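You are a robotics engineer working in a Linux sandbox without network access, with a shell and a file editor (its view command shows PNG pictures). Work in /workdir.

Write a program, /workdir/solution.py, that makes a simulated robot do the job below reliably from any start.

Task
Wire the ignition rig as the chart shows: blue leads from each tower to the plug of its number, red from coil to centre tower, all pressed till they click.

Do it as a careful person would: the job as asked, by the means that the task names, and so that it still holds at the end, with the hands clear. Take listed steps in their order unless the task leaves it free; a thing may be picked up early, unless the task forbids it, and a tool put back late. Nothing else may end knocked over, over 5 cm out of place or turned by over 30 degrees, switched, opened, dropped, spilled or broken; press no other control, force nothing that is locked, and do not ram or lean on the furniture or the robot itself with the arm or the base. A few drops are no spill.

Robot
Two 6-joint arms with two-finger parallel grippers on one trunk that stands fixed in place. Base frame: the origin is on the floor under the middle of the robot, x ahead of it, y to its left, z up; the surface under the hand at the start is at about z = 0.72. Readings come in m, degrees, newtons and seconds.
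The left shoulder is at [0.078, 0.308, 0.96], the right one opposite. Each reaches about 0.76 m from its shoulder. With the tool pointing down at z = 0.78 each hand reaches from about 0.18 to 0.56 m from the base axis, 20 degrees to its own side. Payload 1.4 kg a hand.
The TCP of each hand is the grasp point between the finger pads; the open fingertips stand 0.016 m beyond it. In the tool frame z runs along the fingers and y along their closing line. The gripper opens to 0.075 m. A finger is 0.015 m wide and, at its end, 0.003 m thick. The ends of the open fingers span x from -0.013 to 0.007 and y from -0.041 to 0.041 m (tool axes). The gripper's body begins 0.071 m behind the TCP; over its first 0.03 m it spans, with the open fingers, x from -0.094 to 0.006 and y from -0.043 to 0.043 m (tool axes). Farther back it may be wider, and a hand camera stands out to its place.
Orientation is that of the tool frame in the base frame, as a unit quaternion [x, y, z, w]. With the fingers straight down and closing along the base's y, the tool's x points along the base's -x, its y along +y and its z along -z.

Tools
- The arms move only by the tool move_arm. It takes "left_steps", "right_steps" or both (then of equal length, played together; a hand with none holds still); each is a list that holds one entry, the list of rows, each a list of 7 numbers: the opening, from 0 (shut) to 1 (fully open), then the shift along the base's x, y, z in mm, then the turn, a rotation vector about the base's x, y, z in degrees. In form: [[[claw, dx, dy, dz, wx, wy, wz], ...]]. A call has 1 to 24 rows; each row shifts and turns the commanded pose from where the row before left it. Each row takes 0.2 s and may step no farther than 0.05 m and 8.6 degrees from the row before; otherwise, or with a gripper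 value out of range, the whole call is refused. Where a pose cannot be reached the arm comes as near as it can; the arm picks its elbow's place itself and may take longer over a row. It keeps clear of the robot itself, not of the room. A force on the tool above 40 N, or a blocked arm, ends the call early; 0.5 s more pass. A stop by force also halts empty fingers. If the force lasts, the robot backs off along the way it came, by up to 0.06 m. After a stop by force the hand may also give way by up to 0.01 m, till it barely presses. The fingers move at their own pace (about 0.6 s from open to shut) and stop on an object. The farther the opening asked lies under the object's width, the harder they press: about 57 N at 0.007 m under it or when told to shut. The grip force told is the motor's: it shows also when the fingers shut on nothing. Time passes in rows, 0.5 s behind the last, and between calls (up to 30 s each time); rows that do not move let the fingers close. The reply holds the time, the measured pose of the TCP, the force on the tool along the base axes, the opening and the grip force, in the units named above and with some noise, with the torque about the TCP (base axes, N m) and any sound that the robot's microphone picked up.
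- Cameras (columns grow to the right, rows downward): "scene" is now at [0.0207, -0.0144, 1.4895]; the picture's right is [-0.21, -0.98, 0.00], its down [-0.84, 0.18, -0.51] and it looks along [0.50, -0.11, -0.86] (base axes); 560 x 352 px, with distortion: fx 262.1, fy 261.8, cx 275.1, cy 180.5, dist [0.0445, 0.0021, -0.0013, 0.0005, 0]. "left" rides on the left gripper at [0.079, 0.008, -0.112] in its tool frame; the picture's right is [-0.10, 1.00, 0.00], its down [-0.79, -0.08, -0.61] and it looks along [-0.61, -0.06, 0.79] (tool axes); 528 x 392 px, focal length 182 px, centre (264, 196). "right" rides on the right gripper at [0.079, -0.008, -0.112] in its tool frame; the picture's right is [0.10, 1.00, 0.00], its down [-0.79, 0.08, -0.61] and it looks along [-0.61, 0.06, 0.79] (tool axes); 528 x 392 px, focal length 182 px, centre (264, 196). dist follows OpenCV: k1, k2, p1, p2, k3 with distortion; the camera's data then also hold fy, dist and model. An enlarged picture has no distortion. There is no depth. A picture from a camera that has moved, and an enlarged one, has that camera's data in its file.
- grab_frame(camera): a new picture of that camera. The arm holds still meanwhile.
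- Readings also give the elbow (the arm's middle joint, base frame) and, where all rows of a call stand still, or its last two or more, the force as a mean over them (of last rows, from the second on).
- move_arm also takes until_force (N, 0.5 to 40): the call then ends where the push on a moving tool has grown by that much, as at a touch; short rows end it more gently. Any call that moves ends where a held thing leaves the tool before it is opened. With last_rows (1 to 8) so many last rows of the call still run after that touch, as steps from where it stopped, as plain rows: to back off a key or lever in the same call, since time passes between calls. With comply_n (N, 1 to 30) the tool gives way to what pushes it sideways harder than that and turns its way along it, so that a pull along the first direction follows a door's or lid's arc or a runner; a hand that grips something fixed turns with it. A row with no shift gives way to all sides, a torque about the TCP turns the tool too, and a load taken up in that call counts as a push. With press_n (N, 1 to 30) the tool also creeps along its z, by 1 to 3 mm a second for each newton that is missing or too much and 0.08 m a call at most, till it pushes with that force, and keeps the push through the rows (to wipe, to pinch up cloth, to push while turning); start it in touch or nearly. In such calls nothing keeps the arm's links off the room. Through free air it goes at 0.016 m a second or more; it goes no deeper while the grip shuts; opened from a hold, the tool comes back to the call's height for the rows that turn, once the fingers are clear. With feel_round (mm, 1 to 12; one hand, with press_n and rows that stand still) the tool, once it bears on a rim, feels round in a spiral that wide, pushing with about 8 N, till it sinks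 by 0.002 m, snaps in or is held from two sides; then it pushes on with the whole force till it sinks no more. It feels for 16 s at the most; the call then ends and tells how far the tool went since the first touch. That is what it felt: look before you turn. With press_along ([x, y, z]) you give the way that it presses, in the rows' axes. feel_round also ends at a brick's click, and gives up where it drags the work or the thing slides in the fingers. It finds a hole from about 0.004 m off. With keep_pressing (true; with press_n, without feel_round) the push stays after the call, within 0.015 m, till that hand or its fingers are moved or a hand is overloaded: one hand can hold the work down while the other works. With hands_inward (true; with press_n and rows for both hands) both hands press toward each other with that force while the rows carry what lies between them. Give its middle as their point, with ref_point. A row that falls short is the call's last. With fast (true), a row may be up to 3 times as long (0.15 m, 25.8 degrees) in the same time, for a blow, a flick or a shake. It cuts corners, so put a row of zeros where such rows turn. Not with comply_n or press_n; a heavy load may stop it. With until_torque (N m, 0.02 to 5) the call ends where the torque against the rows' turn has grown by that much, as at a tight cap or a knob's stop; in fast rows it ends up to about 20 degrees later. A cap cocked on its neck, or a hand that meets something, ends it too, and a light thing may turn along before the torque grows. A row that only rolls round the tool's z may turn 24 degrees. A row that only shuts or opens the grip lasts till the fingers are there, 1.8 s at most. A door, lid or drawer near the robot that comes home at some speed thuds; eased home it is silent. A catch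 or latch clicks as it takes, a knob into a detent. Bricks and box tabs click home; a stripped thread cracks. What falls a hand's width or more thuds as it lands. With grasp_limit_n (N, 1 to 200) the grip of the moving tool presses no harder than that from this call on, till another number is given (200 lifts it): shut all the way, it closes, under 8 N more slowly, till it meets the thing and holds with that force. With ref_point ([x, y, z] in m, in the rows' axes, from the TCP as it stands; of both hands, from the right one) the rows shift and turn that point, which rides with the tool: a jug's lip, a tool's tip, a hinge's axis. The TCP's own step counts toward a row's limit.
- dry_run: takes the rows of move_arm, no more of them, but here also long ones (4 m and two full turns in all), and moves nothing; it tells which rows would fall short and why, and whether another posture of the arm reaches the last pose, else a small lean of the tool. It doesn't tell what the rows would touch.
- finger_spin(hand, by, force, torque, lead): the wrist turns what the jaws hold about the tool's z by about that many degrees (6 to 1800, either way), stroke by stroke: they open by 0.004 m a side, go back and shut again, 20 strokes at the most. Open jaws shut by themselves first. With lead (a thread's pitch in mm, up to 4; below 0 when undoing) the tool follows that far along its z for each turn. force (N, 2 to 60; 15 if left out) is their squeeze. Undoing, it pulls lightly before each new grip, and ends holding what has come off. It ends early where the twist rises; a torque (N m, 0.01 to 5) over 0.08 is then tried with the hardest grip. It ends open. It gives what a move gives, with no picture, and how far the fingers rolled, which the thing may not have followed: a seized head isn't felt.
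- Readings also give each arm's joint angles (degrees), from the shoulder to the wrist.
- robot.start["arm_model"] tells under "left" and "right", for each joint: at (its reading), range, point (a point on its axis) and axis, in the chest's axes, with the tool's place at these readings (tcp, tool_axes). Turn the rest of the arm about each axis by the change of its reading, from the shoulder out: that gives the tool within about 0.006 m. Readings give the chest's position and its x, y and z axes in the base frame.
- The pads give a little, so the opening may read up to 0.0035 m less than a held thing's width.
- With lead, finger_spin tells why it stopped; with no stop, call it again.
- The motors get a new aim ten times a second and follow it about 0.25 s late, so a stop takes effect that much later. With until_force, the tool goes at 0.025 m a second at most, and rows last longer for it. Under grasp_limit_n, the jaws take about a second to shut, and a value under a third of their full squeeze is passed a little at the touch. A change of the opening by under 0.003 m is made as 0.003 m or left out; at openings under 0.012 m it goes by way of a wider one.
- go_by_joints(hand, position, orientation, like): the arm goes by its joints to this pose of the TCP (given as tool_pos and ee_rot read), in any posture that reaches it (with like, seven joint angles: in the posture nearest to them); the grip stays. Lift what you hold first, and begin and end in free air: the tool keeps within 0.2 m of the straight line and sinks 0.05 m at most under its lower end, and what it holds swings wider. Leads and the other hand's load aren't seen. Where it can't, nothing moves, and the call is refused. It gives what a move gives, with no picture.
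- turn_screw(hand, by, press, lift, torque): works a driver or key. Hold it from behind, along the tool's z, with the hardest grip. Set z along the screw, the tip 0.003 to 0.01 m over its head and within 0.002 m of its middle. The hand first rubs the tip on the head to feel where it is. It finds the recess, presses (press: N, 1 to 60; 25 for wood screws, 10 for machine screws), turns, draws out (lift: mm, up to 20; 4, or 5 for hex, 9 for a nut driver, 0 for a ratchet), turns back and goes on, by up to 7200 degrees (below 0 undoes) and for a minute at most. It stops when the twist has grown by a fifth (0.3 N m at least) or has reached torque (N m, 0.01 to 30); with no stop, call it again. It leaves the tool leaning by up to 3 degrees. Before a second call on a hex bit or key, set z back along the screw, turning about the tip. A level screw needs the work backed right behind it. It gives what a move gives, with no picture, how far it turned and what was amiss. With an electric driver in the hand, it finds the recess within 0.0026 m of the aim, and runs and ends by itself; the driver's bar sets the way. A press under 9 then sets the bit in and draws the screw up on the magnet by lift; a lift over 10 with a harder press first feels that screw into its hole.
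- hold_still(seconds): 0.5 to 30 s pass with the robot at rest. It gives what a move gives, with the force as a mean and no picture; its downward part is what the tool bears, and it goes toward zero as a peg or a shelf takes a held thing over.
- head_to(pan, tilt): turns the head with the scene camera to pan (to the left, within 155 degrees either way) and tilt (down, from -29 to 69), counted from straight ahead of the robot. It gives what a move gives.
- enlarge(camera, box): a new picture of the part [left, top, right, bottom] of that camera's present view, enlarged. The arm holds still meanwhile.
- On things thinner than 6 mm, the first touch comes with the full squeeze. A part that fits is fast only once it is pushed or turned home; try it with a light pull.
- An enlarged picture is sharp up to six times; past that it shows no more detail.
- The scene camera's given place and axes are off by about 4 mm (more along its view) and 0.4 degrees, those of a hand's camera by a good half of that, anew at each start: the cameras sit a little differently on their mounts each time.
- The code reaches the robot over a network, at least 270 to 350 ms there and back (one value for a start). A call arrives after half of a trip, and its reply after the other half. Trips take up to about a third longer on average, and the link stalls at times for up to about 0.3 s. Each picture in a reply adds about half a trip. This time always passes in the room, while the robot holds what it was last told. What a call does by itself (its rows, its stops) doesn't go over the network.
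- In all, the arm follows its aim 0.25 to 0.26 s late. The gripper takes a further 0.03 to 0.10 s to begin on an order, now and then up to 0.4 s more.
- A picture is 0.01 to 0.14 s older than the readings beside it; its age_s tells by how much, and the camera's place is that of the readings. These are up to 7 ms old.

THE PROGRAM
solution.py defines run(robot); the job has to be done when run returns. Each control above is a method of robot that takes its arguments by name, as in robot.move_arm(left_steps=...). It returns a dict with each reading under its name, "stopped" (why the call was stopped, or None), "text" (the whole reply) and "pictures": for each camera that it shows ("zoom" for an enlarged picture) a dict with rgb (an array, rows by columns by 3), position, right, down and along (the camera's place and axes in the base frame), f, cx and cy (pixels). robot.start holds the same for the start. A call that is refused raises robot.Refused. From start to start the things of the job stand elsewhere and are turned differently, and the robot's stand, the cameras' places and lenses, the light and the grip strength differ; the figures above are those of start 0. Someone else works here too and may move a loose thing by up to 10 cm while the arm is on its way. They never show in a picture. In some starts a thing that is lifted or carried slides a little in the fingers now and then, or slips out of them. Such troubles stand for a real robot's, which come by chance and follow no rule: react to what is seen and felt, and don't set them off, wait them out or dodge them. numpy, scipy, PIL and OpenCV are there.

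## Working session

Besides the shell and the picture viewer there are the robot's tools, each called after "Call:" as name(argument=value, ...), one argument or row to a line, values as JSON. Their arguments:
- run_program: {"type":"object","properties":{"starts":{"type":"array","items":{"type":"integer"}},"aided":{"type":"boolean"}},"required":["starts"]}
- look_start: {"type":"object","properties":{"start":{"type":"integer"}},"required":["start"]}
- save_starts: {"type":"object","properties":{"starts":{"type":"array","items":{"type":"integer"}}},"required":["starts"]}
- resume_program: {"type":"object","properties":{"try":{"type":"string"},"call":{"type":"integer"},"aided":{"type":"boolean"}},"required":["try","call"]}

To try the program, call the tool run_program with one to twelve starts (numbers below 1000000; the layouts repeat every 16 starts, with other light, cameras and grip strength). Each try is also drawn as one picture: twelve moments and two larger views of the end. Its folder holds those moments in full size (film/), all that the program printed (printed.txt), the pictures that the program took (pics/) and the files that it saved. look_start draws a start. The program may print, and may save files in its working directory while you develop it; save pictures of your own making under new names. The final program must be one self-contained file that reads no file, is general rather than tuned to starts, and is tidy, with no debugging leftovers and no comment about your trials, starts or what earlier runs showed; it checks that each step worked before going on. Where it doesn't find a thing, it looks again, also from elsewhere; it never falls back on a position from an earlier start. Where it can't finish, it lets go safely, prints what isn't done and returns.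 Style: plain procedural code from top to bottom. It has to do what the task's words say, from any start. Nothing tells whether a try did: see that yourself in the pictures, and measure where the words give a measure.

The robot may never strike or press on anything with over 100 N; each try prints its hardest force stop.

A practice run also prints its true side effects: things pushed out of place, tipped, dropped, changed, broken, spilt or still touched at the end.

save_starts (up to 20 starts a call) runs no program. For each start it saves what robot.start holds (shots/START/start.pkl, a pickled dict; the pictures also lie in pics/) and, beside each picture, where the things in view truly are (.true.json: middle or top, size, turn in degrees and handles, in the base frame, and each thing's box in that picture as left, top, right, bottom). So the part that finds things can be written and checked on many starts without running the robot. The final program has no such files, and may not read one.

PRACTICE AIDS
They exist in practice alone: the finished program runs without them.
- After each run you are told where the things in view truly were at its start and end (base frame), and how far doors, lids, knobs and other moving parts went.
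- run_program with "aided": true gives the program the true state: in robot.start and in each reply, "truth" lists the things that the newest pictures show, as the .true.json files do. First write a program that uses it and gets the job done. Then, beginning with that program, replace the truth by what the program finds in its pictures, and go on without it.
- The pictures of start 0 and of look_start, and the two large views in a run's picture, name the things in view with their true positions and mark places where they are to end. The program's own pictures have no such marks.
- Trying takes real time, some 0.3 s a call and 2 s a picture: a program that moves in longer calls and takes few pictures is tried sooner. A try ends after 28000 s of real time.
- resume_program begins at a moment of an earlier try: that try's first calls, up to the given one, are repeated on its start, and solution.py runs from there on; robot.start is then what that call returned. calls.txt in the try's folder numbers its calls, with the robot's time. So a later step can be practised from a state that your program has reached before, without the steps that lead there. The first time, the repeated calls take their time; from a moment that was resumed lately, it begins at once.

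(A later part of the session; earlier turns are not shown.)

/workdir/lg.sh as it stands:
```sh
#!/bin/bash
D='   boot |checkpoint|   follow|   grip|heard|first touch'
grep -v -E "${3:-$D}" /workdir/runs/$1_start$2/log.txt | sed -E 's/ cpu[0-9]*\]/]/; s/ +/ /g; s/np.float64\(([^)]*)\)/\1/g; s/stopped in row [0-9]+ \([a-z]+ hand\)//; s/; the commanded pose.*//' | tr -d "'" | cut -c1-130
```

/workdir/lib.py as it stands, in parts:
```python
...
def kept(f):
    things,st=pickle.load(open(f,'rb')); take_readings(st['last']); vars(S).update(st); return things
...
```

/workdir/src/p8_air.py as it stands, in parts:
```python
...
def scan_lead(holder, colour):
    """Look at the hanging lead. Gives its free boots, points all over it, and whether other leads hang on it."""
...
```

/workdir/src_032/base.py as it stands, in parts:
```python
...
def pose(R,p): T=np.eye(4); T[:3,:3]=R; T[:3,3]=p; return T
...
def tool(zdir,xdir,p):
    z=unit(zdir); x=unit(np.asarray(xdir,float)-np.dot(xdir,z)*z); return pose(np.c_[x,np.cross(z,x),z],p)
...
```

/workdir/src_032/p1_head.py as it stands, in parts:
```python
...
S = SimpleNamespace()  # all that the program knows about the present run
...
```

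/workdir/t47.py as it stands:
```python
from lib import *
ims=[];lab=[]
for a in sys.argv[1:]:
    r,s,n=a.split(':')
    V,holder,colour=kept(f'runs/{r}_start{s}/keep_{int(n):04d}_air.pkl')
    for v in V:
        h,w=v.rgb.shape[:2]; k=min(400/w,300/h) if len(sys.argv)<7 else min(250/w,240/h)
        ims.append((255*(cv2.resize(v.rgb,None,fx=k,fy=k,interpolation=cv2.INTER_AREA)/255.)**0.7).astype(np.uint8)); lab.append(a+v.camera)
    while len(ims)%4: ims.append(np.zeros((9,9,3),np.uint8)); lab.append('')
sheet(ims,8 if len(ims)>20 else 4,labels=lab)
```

View /workdir/v/a.png

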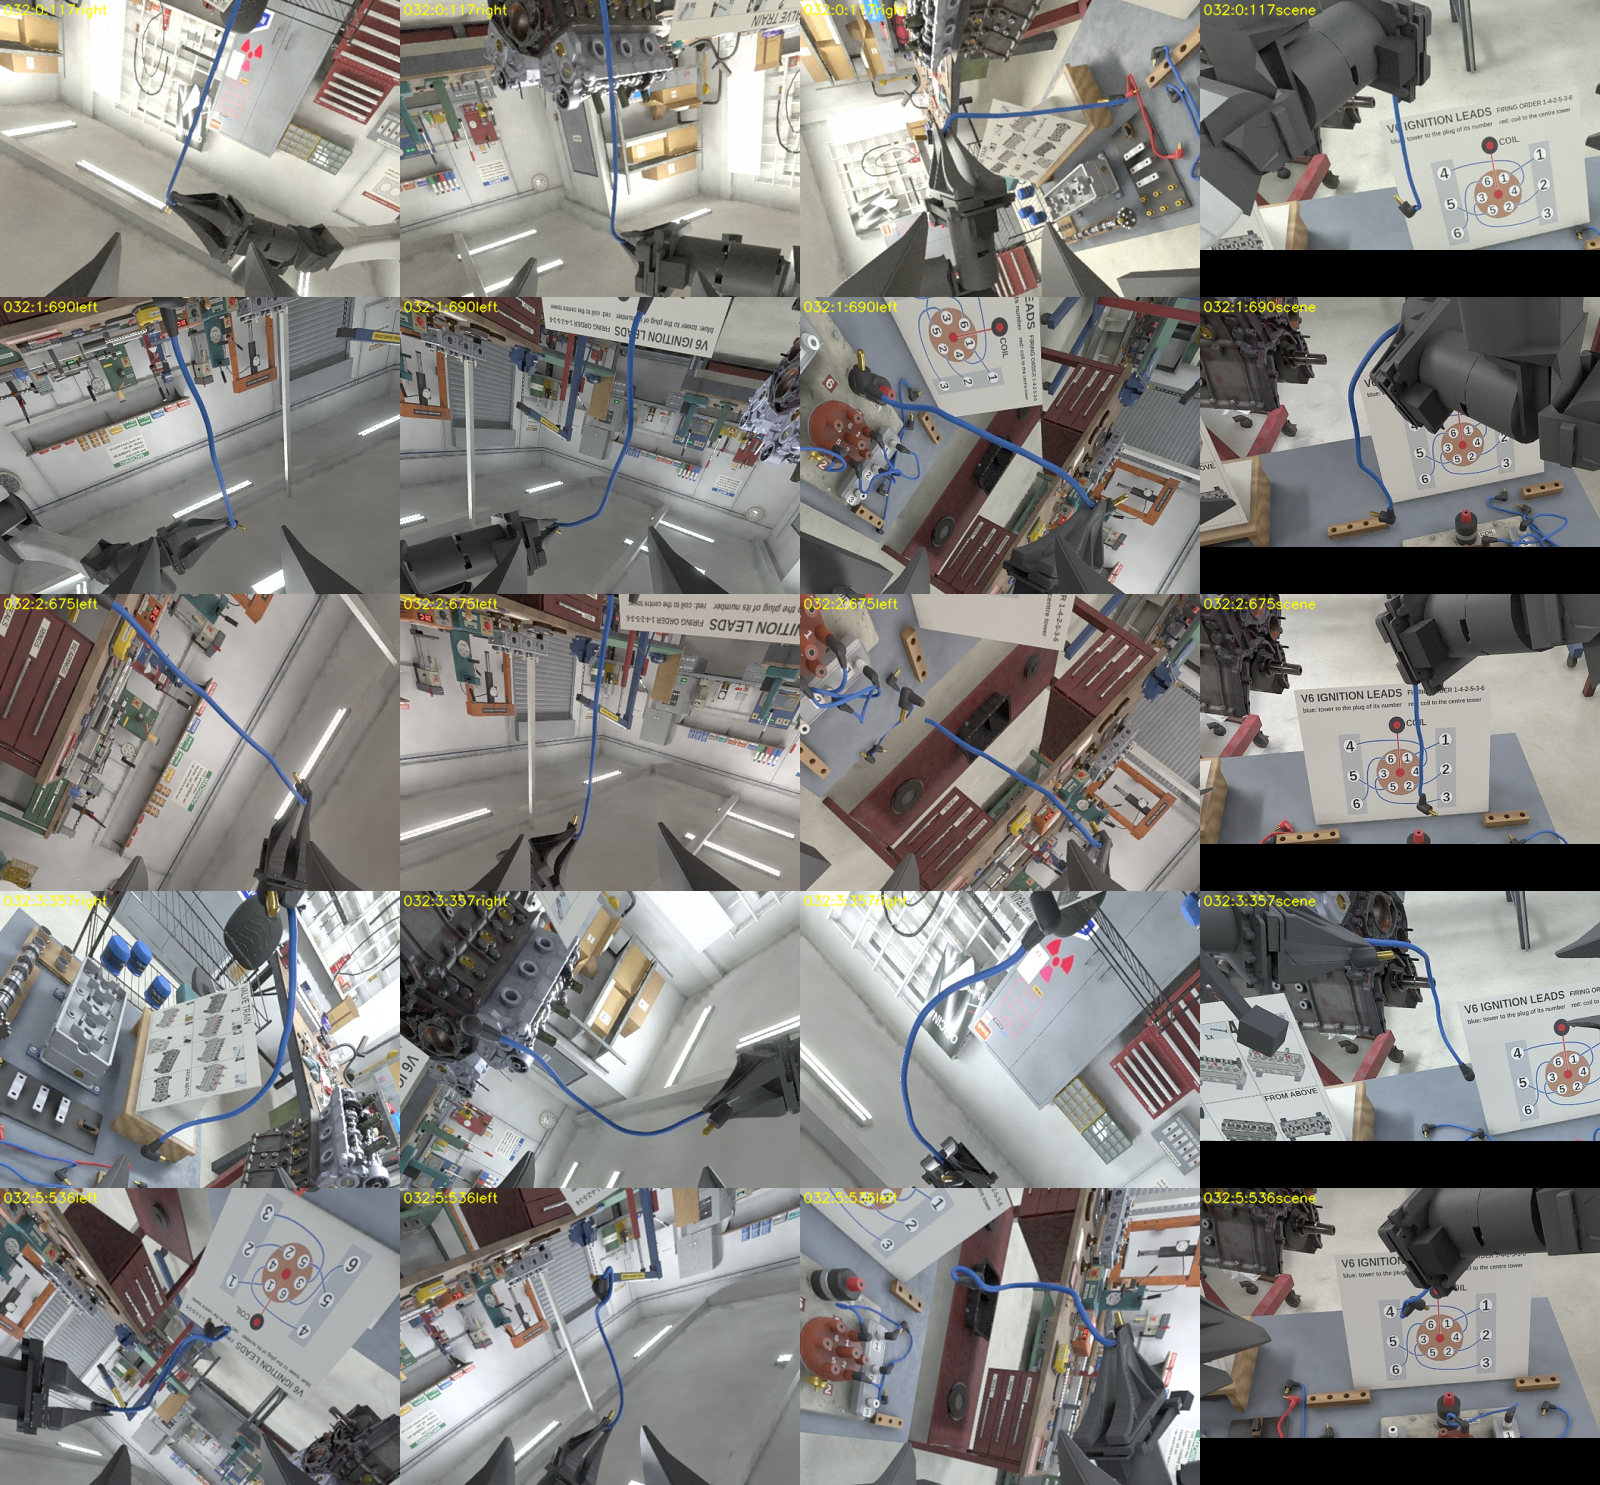

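```bash
cd /workdir && for s in 7 14 10 12 13 9; do echo "$s: $(grep -E '\] scan' runs/032_start$s/log.txt | tail -9 | sed -E 's/ [0-9]+s cpu[0-9]*\] scan//' | tr '\n' ' ')"; done; python3 t47.py 032:7:120 032:14:111 032:10:191 032:12:700 032:13:343
```

```text
7: [83 [(0.67, 84)] [90, 54]  [91 [(0.79, 288), (0.54, 156)] [294]  [120 [(0.9, 180), (0.81, 192)] [186, 30, 102] tangled [158 [(0.76, 192), (0.65, 30)] [198, 36]  [194 [] [216]  
14: [81 [(0.75, 306), (0.69, 120)] [312, 42]  [111 [(0.8, 156), (0.49, 132)] [162, 6, 72] tangled [149 [(0.78, 306), (0.52, 132)] [312, 36]  [183 [(0.81, 276)] [282]  [191 [(0.84, 288)] [294]  [319 [(0.84, 102), (0.7, 186)] [108, 192, 228]  [351 [] [300, 54]  
10: [84 [(0.72, 288), (0.54, 72), (0.77, 180)] [294, 60, 180, 60, 60] tangled [122 [(0.71, 294), (0.62, 210)] [282]  [152 [(0.71, 222)] [228]  [161 [(0.73, 294)] [288, 60]  [191 [] []  
12: [692 [(0.76, 210), (0.68, 36)] [216, 42, 48, 30, 54]  [701 [(0.79, 294)] [300]  [710 [(0.75, 300), (0.81, 294)] [294]  [719 [(0.7, 300)] [306, 36, 54]  [728 [(0.85, 294), (0.67, 294)] [288]  [737 [(0.82, 282)] [288, 24]  [746 [(0.84, 30)] [36, 174]  [755 [(0.83, 276)] [270]  [764 [] [60, 90, 96]  
13: [256 [(0.75, 246)] [252]  [279 [(0.59, 246)] [252]  [289 [(0.68, 288)] [294, 24]  [298 [(0.74, 300)] [294]  [307 [(0.7, 288)] [294, 36]  [315 [(0.57, 276)] [282, 18]  [324 [(0.76, 306)] [300]  [333 [(0.62, 204)] [210, 36]  [343 [] [186, 36]  
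9: [77 [(0.57, 282), (0.46, 306), (0.83, 114), (0.52, 306)] [288, 42, 114, 60, 198, 30] tangled [115 [(0.82, 306), (0.58, 294)] [312, 6]  [149 [(0.82, 288)] [294, 48, 12, 30]  [270 [(0.79, 126), (0.5, 120)] [132, 126]  [303 [(0.81, 264)] [270]  [468 [(0.77, 132)] [138]  [501 [(0.5, 288)] [294, 6]  [509 [(0.76, 294)] [288, 72]  [676 [] [204, 54, 66, 42]  Traceback (most recent call last):
  File "/workdir/t47.py", line 5, in <module>
    V,holder,colour=kept(f'runs/{r}_start{s}/keep_{int(n):04d}_air.pkl')
                    ~~~~^^^^^^^^^^^^^^^^^^^^^^^^^^^^^^^^^^^^^^^^^^^^^^^^
  File "/workdir/lib.py", line 36, in kept
    things,st=pickle.load(open(f,'rb')); take_readings(st['last']); vars(S).update(st); return things
                          ~~~~^^^^^^^^
FileNotFoundError: [Errno 2] No such file or directory: 'runs/032_start12/keep_0700_air.pkl'
```

```bash
cd /workdir && python3 t47.py 032:7:120 032:14:111 032:10:191 032:12:728 032:13:298
```

```text
(no output)
```

View /workdir/v/a.png

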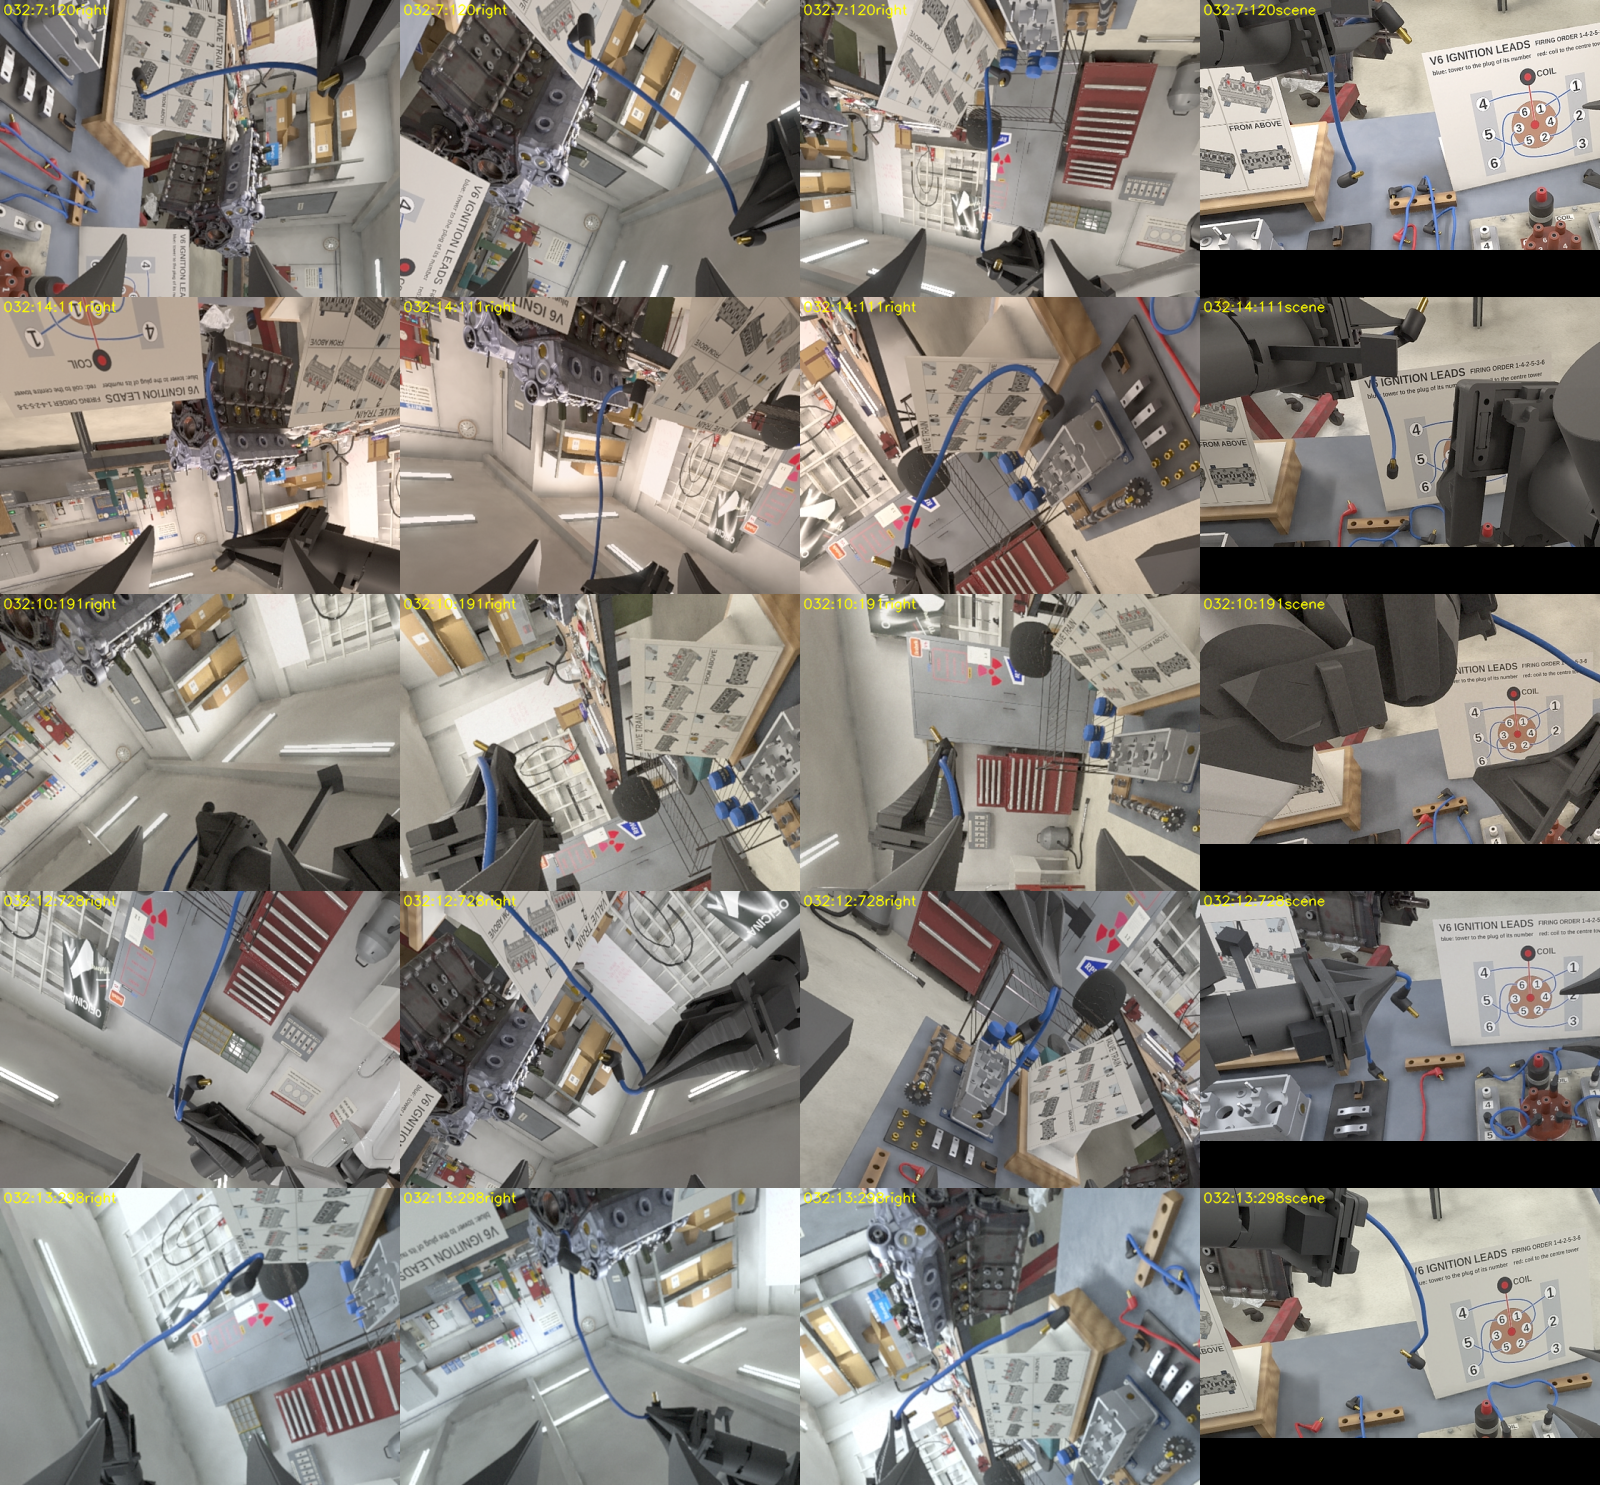

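```bash
cd /workdir && ./lg.sh 032 10 '   boot |checkpoint' | awk -F'[][ ]' '$2>=160'; cat > t61.py <<'E'
from lib import *
import lib
for a in sys.argv[1:]:
    r,s,n=a.split(':')
    V,holder,colour=kept(f'runs/{r}_start{s}/keep_{int(n):04d}_air.pkl')
    lib.views_of_lead=lambda *a:V
    fb=lib.find_boots
    def spy(v,c,reg):
        b=fb(v,c,reg)
        for x in b: print('  ',c,'boot',x.pose[:3,3].round(3),round(x.share,2),len(x.line),'line end',x.line[-1].round(3))
        return b
    lib.find_boots=spy
    res=scan_lead(holder,colour); lib.find_boots=fb
    print(a,'held',(tool(holder)@S.held[holder])[:3,3].round(3) if holder in S.held else tool(holder)[:3,3].round(3),res[2])
E
python3 t61.py 032:7:120 032:14:111 031:11:287 031:10:304 031:2:287 2>&1 | tail -22
```

```text
[161 387s] scan [(0.73, 294)] [288, 60] 
[161 387s] take cost 4.5 False [-80. 0.]
[168 413s] follow [-0.04 0.06 0.07] [37.1 9.7 15.7] [13. 37. 49.]
[171 413s] follow [-0.03 0.05 0.04] [30.8 15.2 15.6] [-48. 9. 7.]
[174 413s] follow [0.04 0.06 0.06] [ 10. -27. 49.1] [10. -1. -7.]
[177 413s] follow [0.02 0.67 0.41] [ 45.3 -32.9 32. ] [ 41. -3. -29.]
[180 413s] follow [ 0.06 -0. 0.12] [ 11.2 -35.8 46.2] [ 6. 1. -16.]
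[181 425s] way 599 0.013
[183 437s] STOP : the force on the tool passed its limit at 50 N (the readings are fro
[186 444s] STOP : the force on the tool passed its limit at 49 N (the readings are fro
[191 452s] scan [] [] 
[191 452s] take cost inf
   blue boot [0.457 0.165 1.05 ] 0.9 31 line end [0.468 0.135 1.21 ]
   blue boot [0.469 0.173 1.045] 0.81 33 line end [0.457 0.126 1.212]
032:7:120 held [0.427 0.052 1.288] True
   blue boot [0.461 0.066 1.044] 0.8 27 line end [0.491 0.065 1.171]
   blue boot [0.499 0.073 1.013] 0.49 23 line end [0.5   0.068 1.158]
032:14:111 held [0.398 0.009 1.286] True
   blue boot [0.465 0.001 0.906] 0.87 52 line end [0.411 0.022 1.223]
031:11:287 held [ 0.451 -0.009  1.246] False
   blue boot [ 0.412 -0.084  1.003] 0.79 38 line end [ 0.413 -0.059  1.207]
   blue boot [ 0.432 -0.078  0.992] 0.73 30 line end [ 0.403 -0.065  1.156]
031:10:304 held [0.416 0.    1.28 ] True
Traceback (most recent call last):
  File "/workdir/t61.py", line 5, in <module>
    V,holder,colour=kept(f'runs/{r}_start{s}/keep_{int(n):04d}_air.pkl')
                    ~~~~^^^^^^^^^^^^^^^^^^^^^^^^^^^^^^^^^^^^^^^^^^^^^^^^
  File "/workdir/lib.py", line 36, in kept
    things,st=pickle.load(open(f,'rb')); take_readings(st['last']); vars(S).update(st); return things
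                          ~~~~^^^^^^^^
FileNotFoundError: [Errno 2] No such file or directory: 'runs/031_start2/keep_0287_air.pkl'
```

```bash
cd /workdir && ls && wc -l src/*.py
```

```text
ba0.py
ba1.pkl
ba1.py
ba2.pkl
ba2.py
ba3.py
ba4.py
col0.py
dev.py
ed.py
ed32.py
ed32b.py
lg.sh
lg2.sh
lg3.sh
lib.py
mk.sh
mont.py
ortho.py
pics
rig0.npy
runs
shots
solution.py
src
src_020
src_023
src_026
src_029
src_030
src_031
src_032
start0
t1.py
t10.py
t11.py
t12.py
t13.py
t14.py
t15.py
t16.py
t17.py
t18.py
t19.py
t2.py
t20.py
t21.py
t22.py
t23.py
t24.py
t25.py
t26.py
t27.py
t28.py
t29.py
t3.py
t30.py
t31.py
t32.py
t33.py
t34.py
t35.py
t36.py
t37.py
t38.py
t39.py
t4.py
t40.py
t41.py
t42.py
t43.py
t44.py
t45.py
t46.py
t47.py
t48.py
t49.py
t49_0136.pkl
t49_2457.pkl
t49a.txt
t49b.txt
t5.py
t50.py
t51.py
t52.py
t53.py
t54.py
t55.py
t56.py
t57.py
t58.py
t59.py
t6.pkl
t6.py
t60.py
t61.py
t7.py
t8.py
t9.py
tip0.py
v
    80 src/base.py
    64 src/dev_tail.py
    15 src/e1.py
    19 src/e10.py
    33 src/e11.py
    11 src/e12.py
    21 src/e13.py
     2 src/e14.py
    28 src/e15.py
    22 src/e16.py
    82 src/e17.py
    31 src/e2.py
    22 src/e3.py
    35 src/e4.py
    33 src/e5.py
    15 src/e6.py
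    22 src/e7.py
    51 src/e8.py
    39 src/e9.py
   274 src/p1_head.py
   298 src/p2_cam.py
   256 src/p3_move.py
   219 src/p4_see.py
   220 src/p5_trace.py
   157 src/p6_pick.py
   138 src/p7_plan.py
   344 src/p8_air.py
   351 src/p9_seat.py
   181 src/p9_wire.py
  3063 total
```

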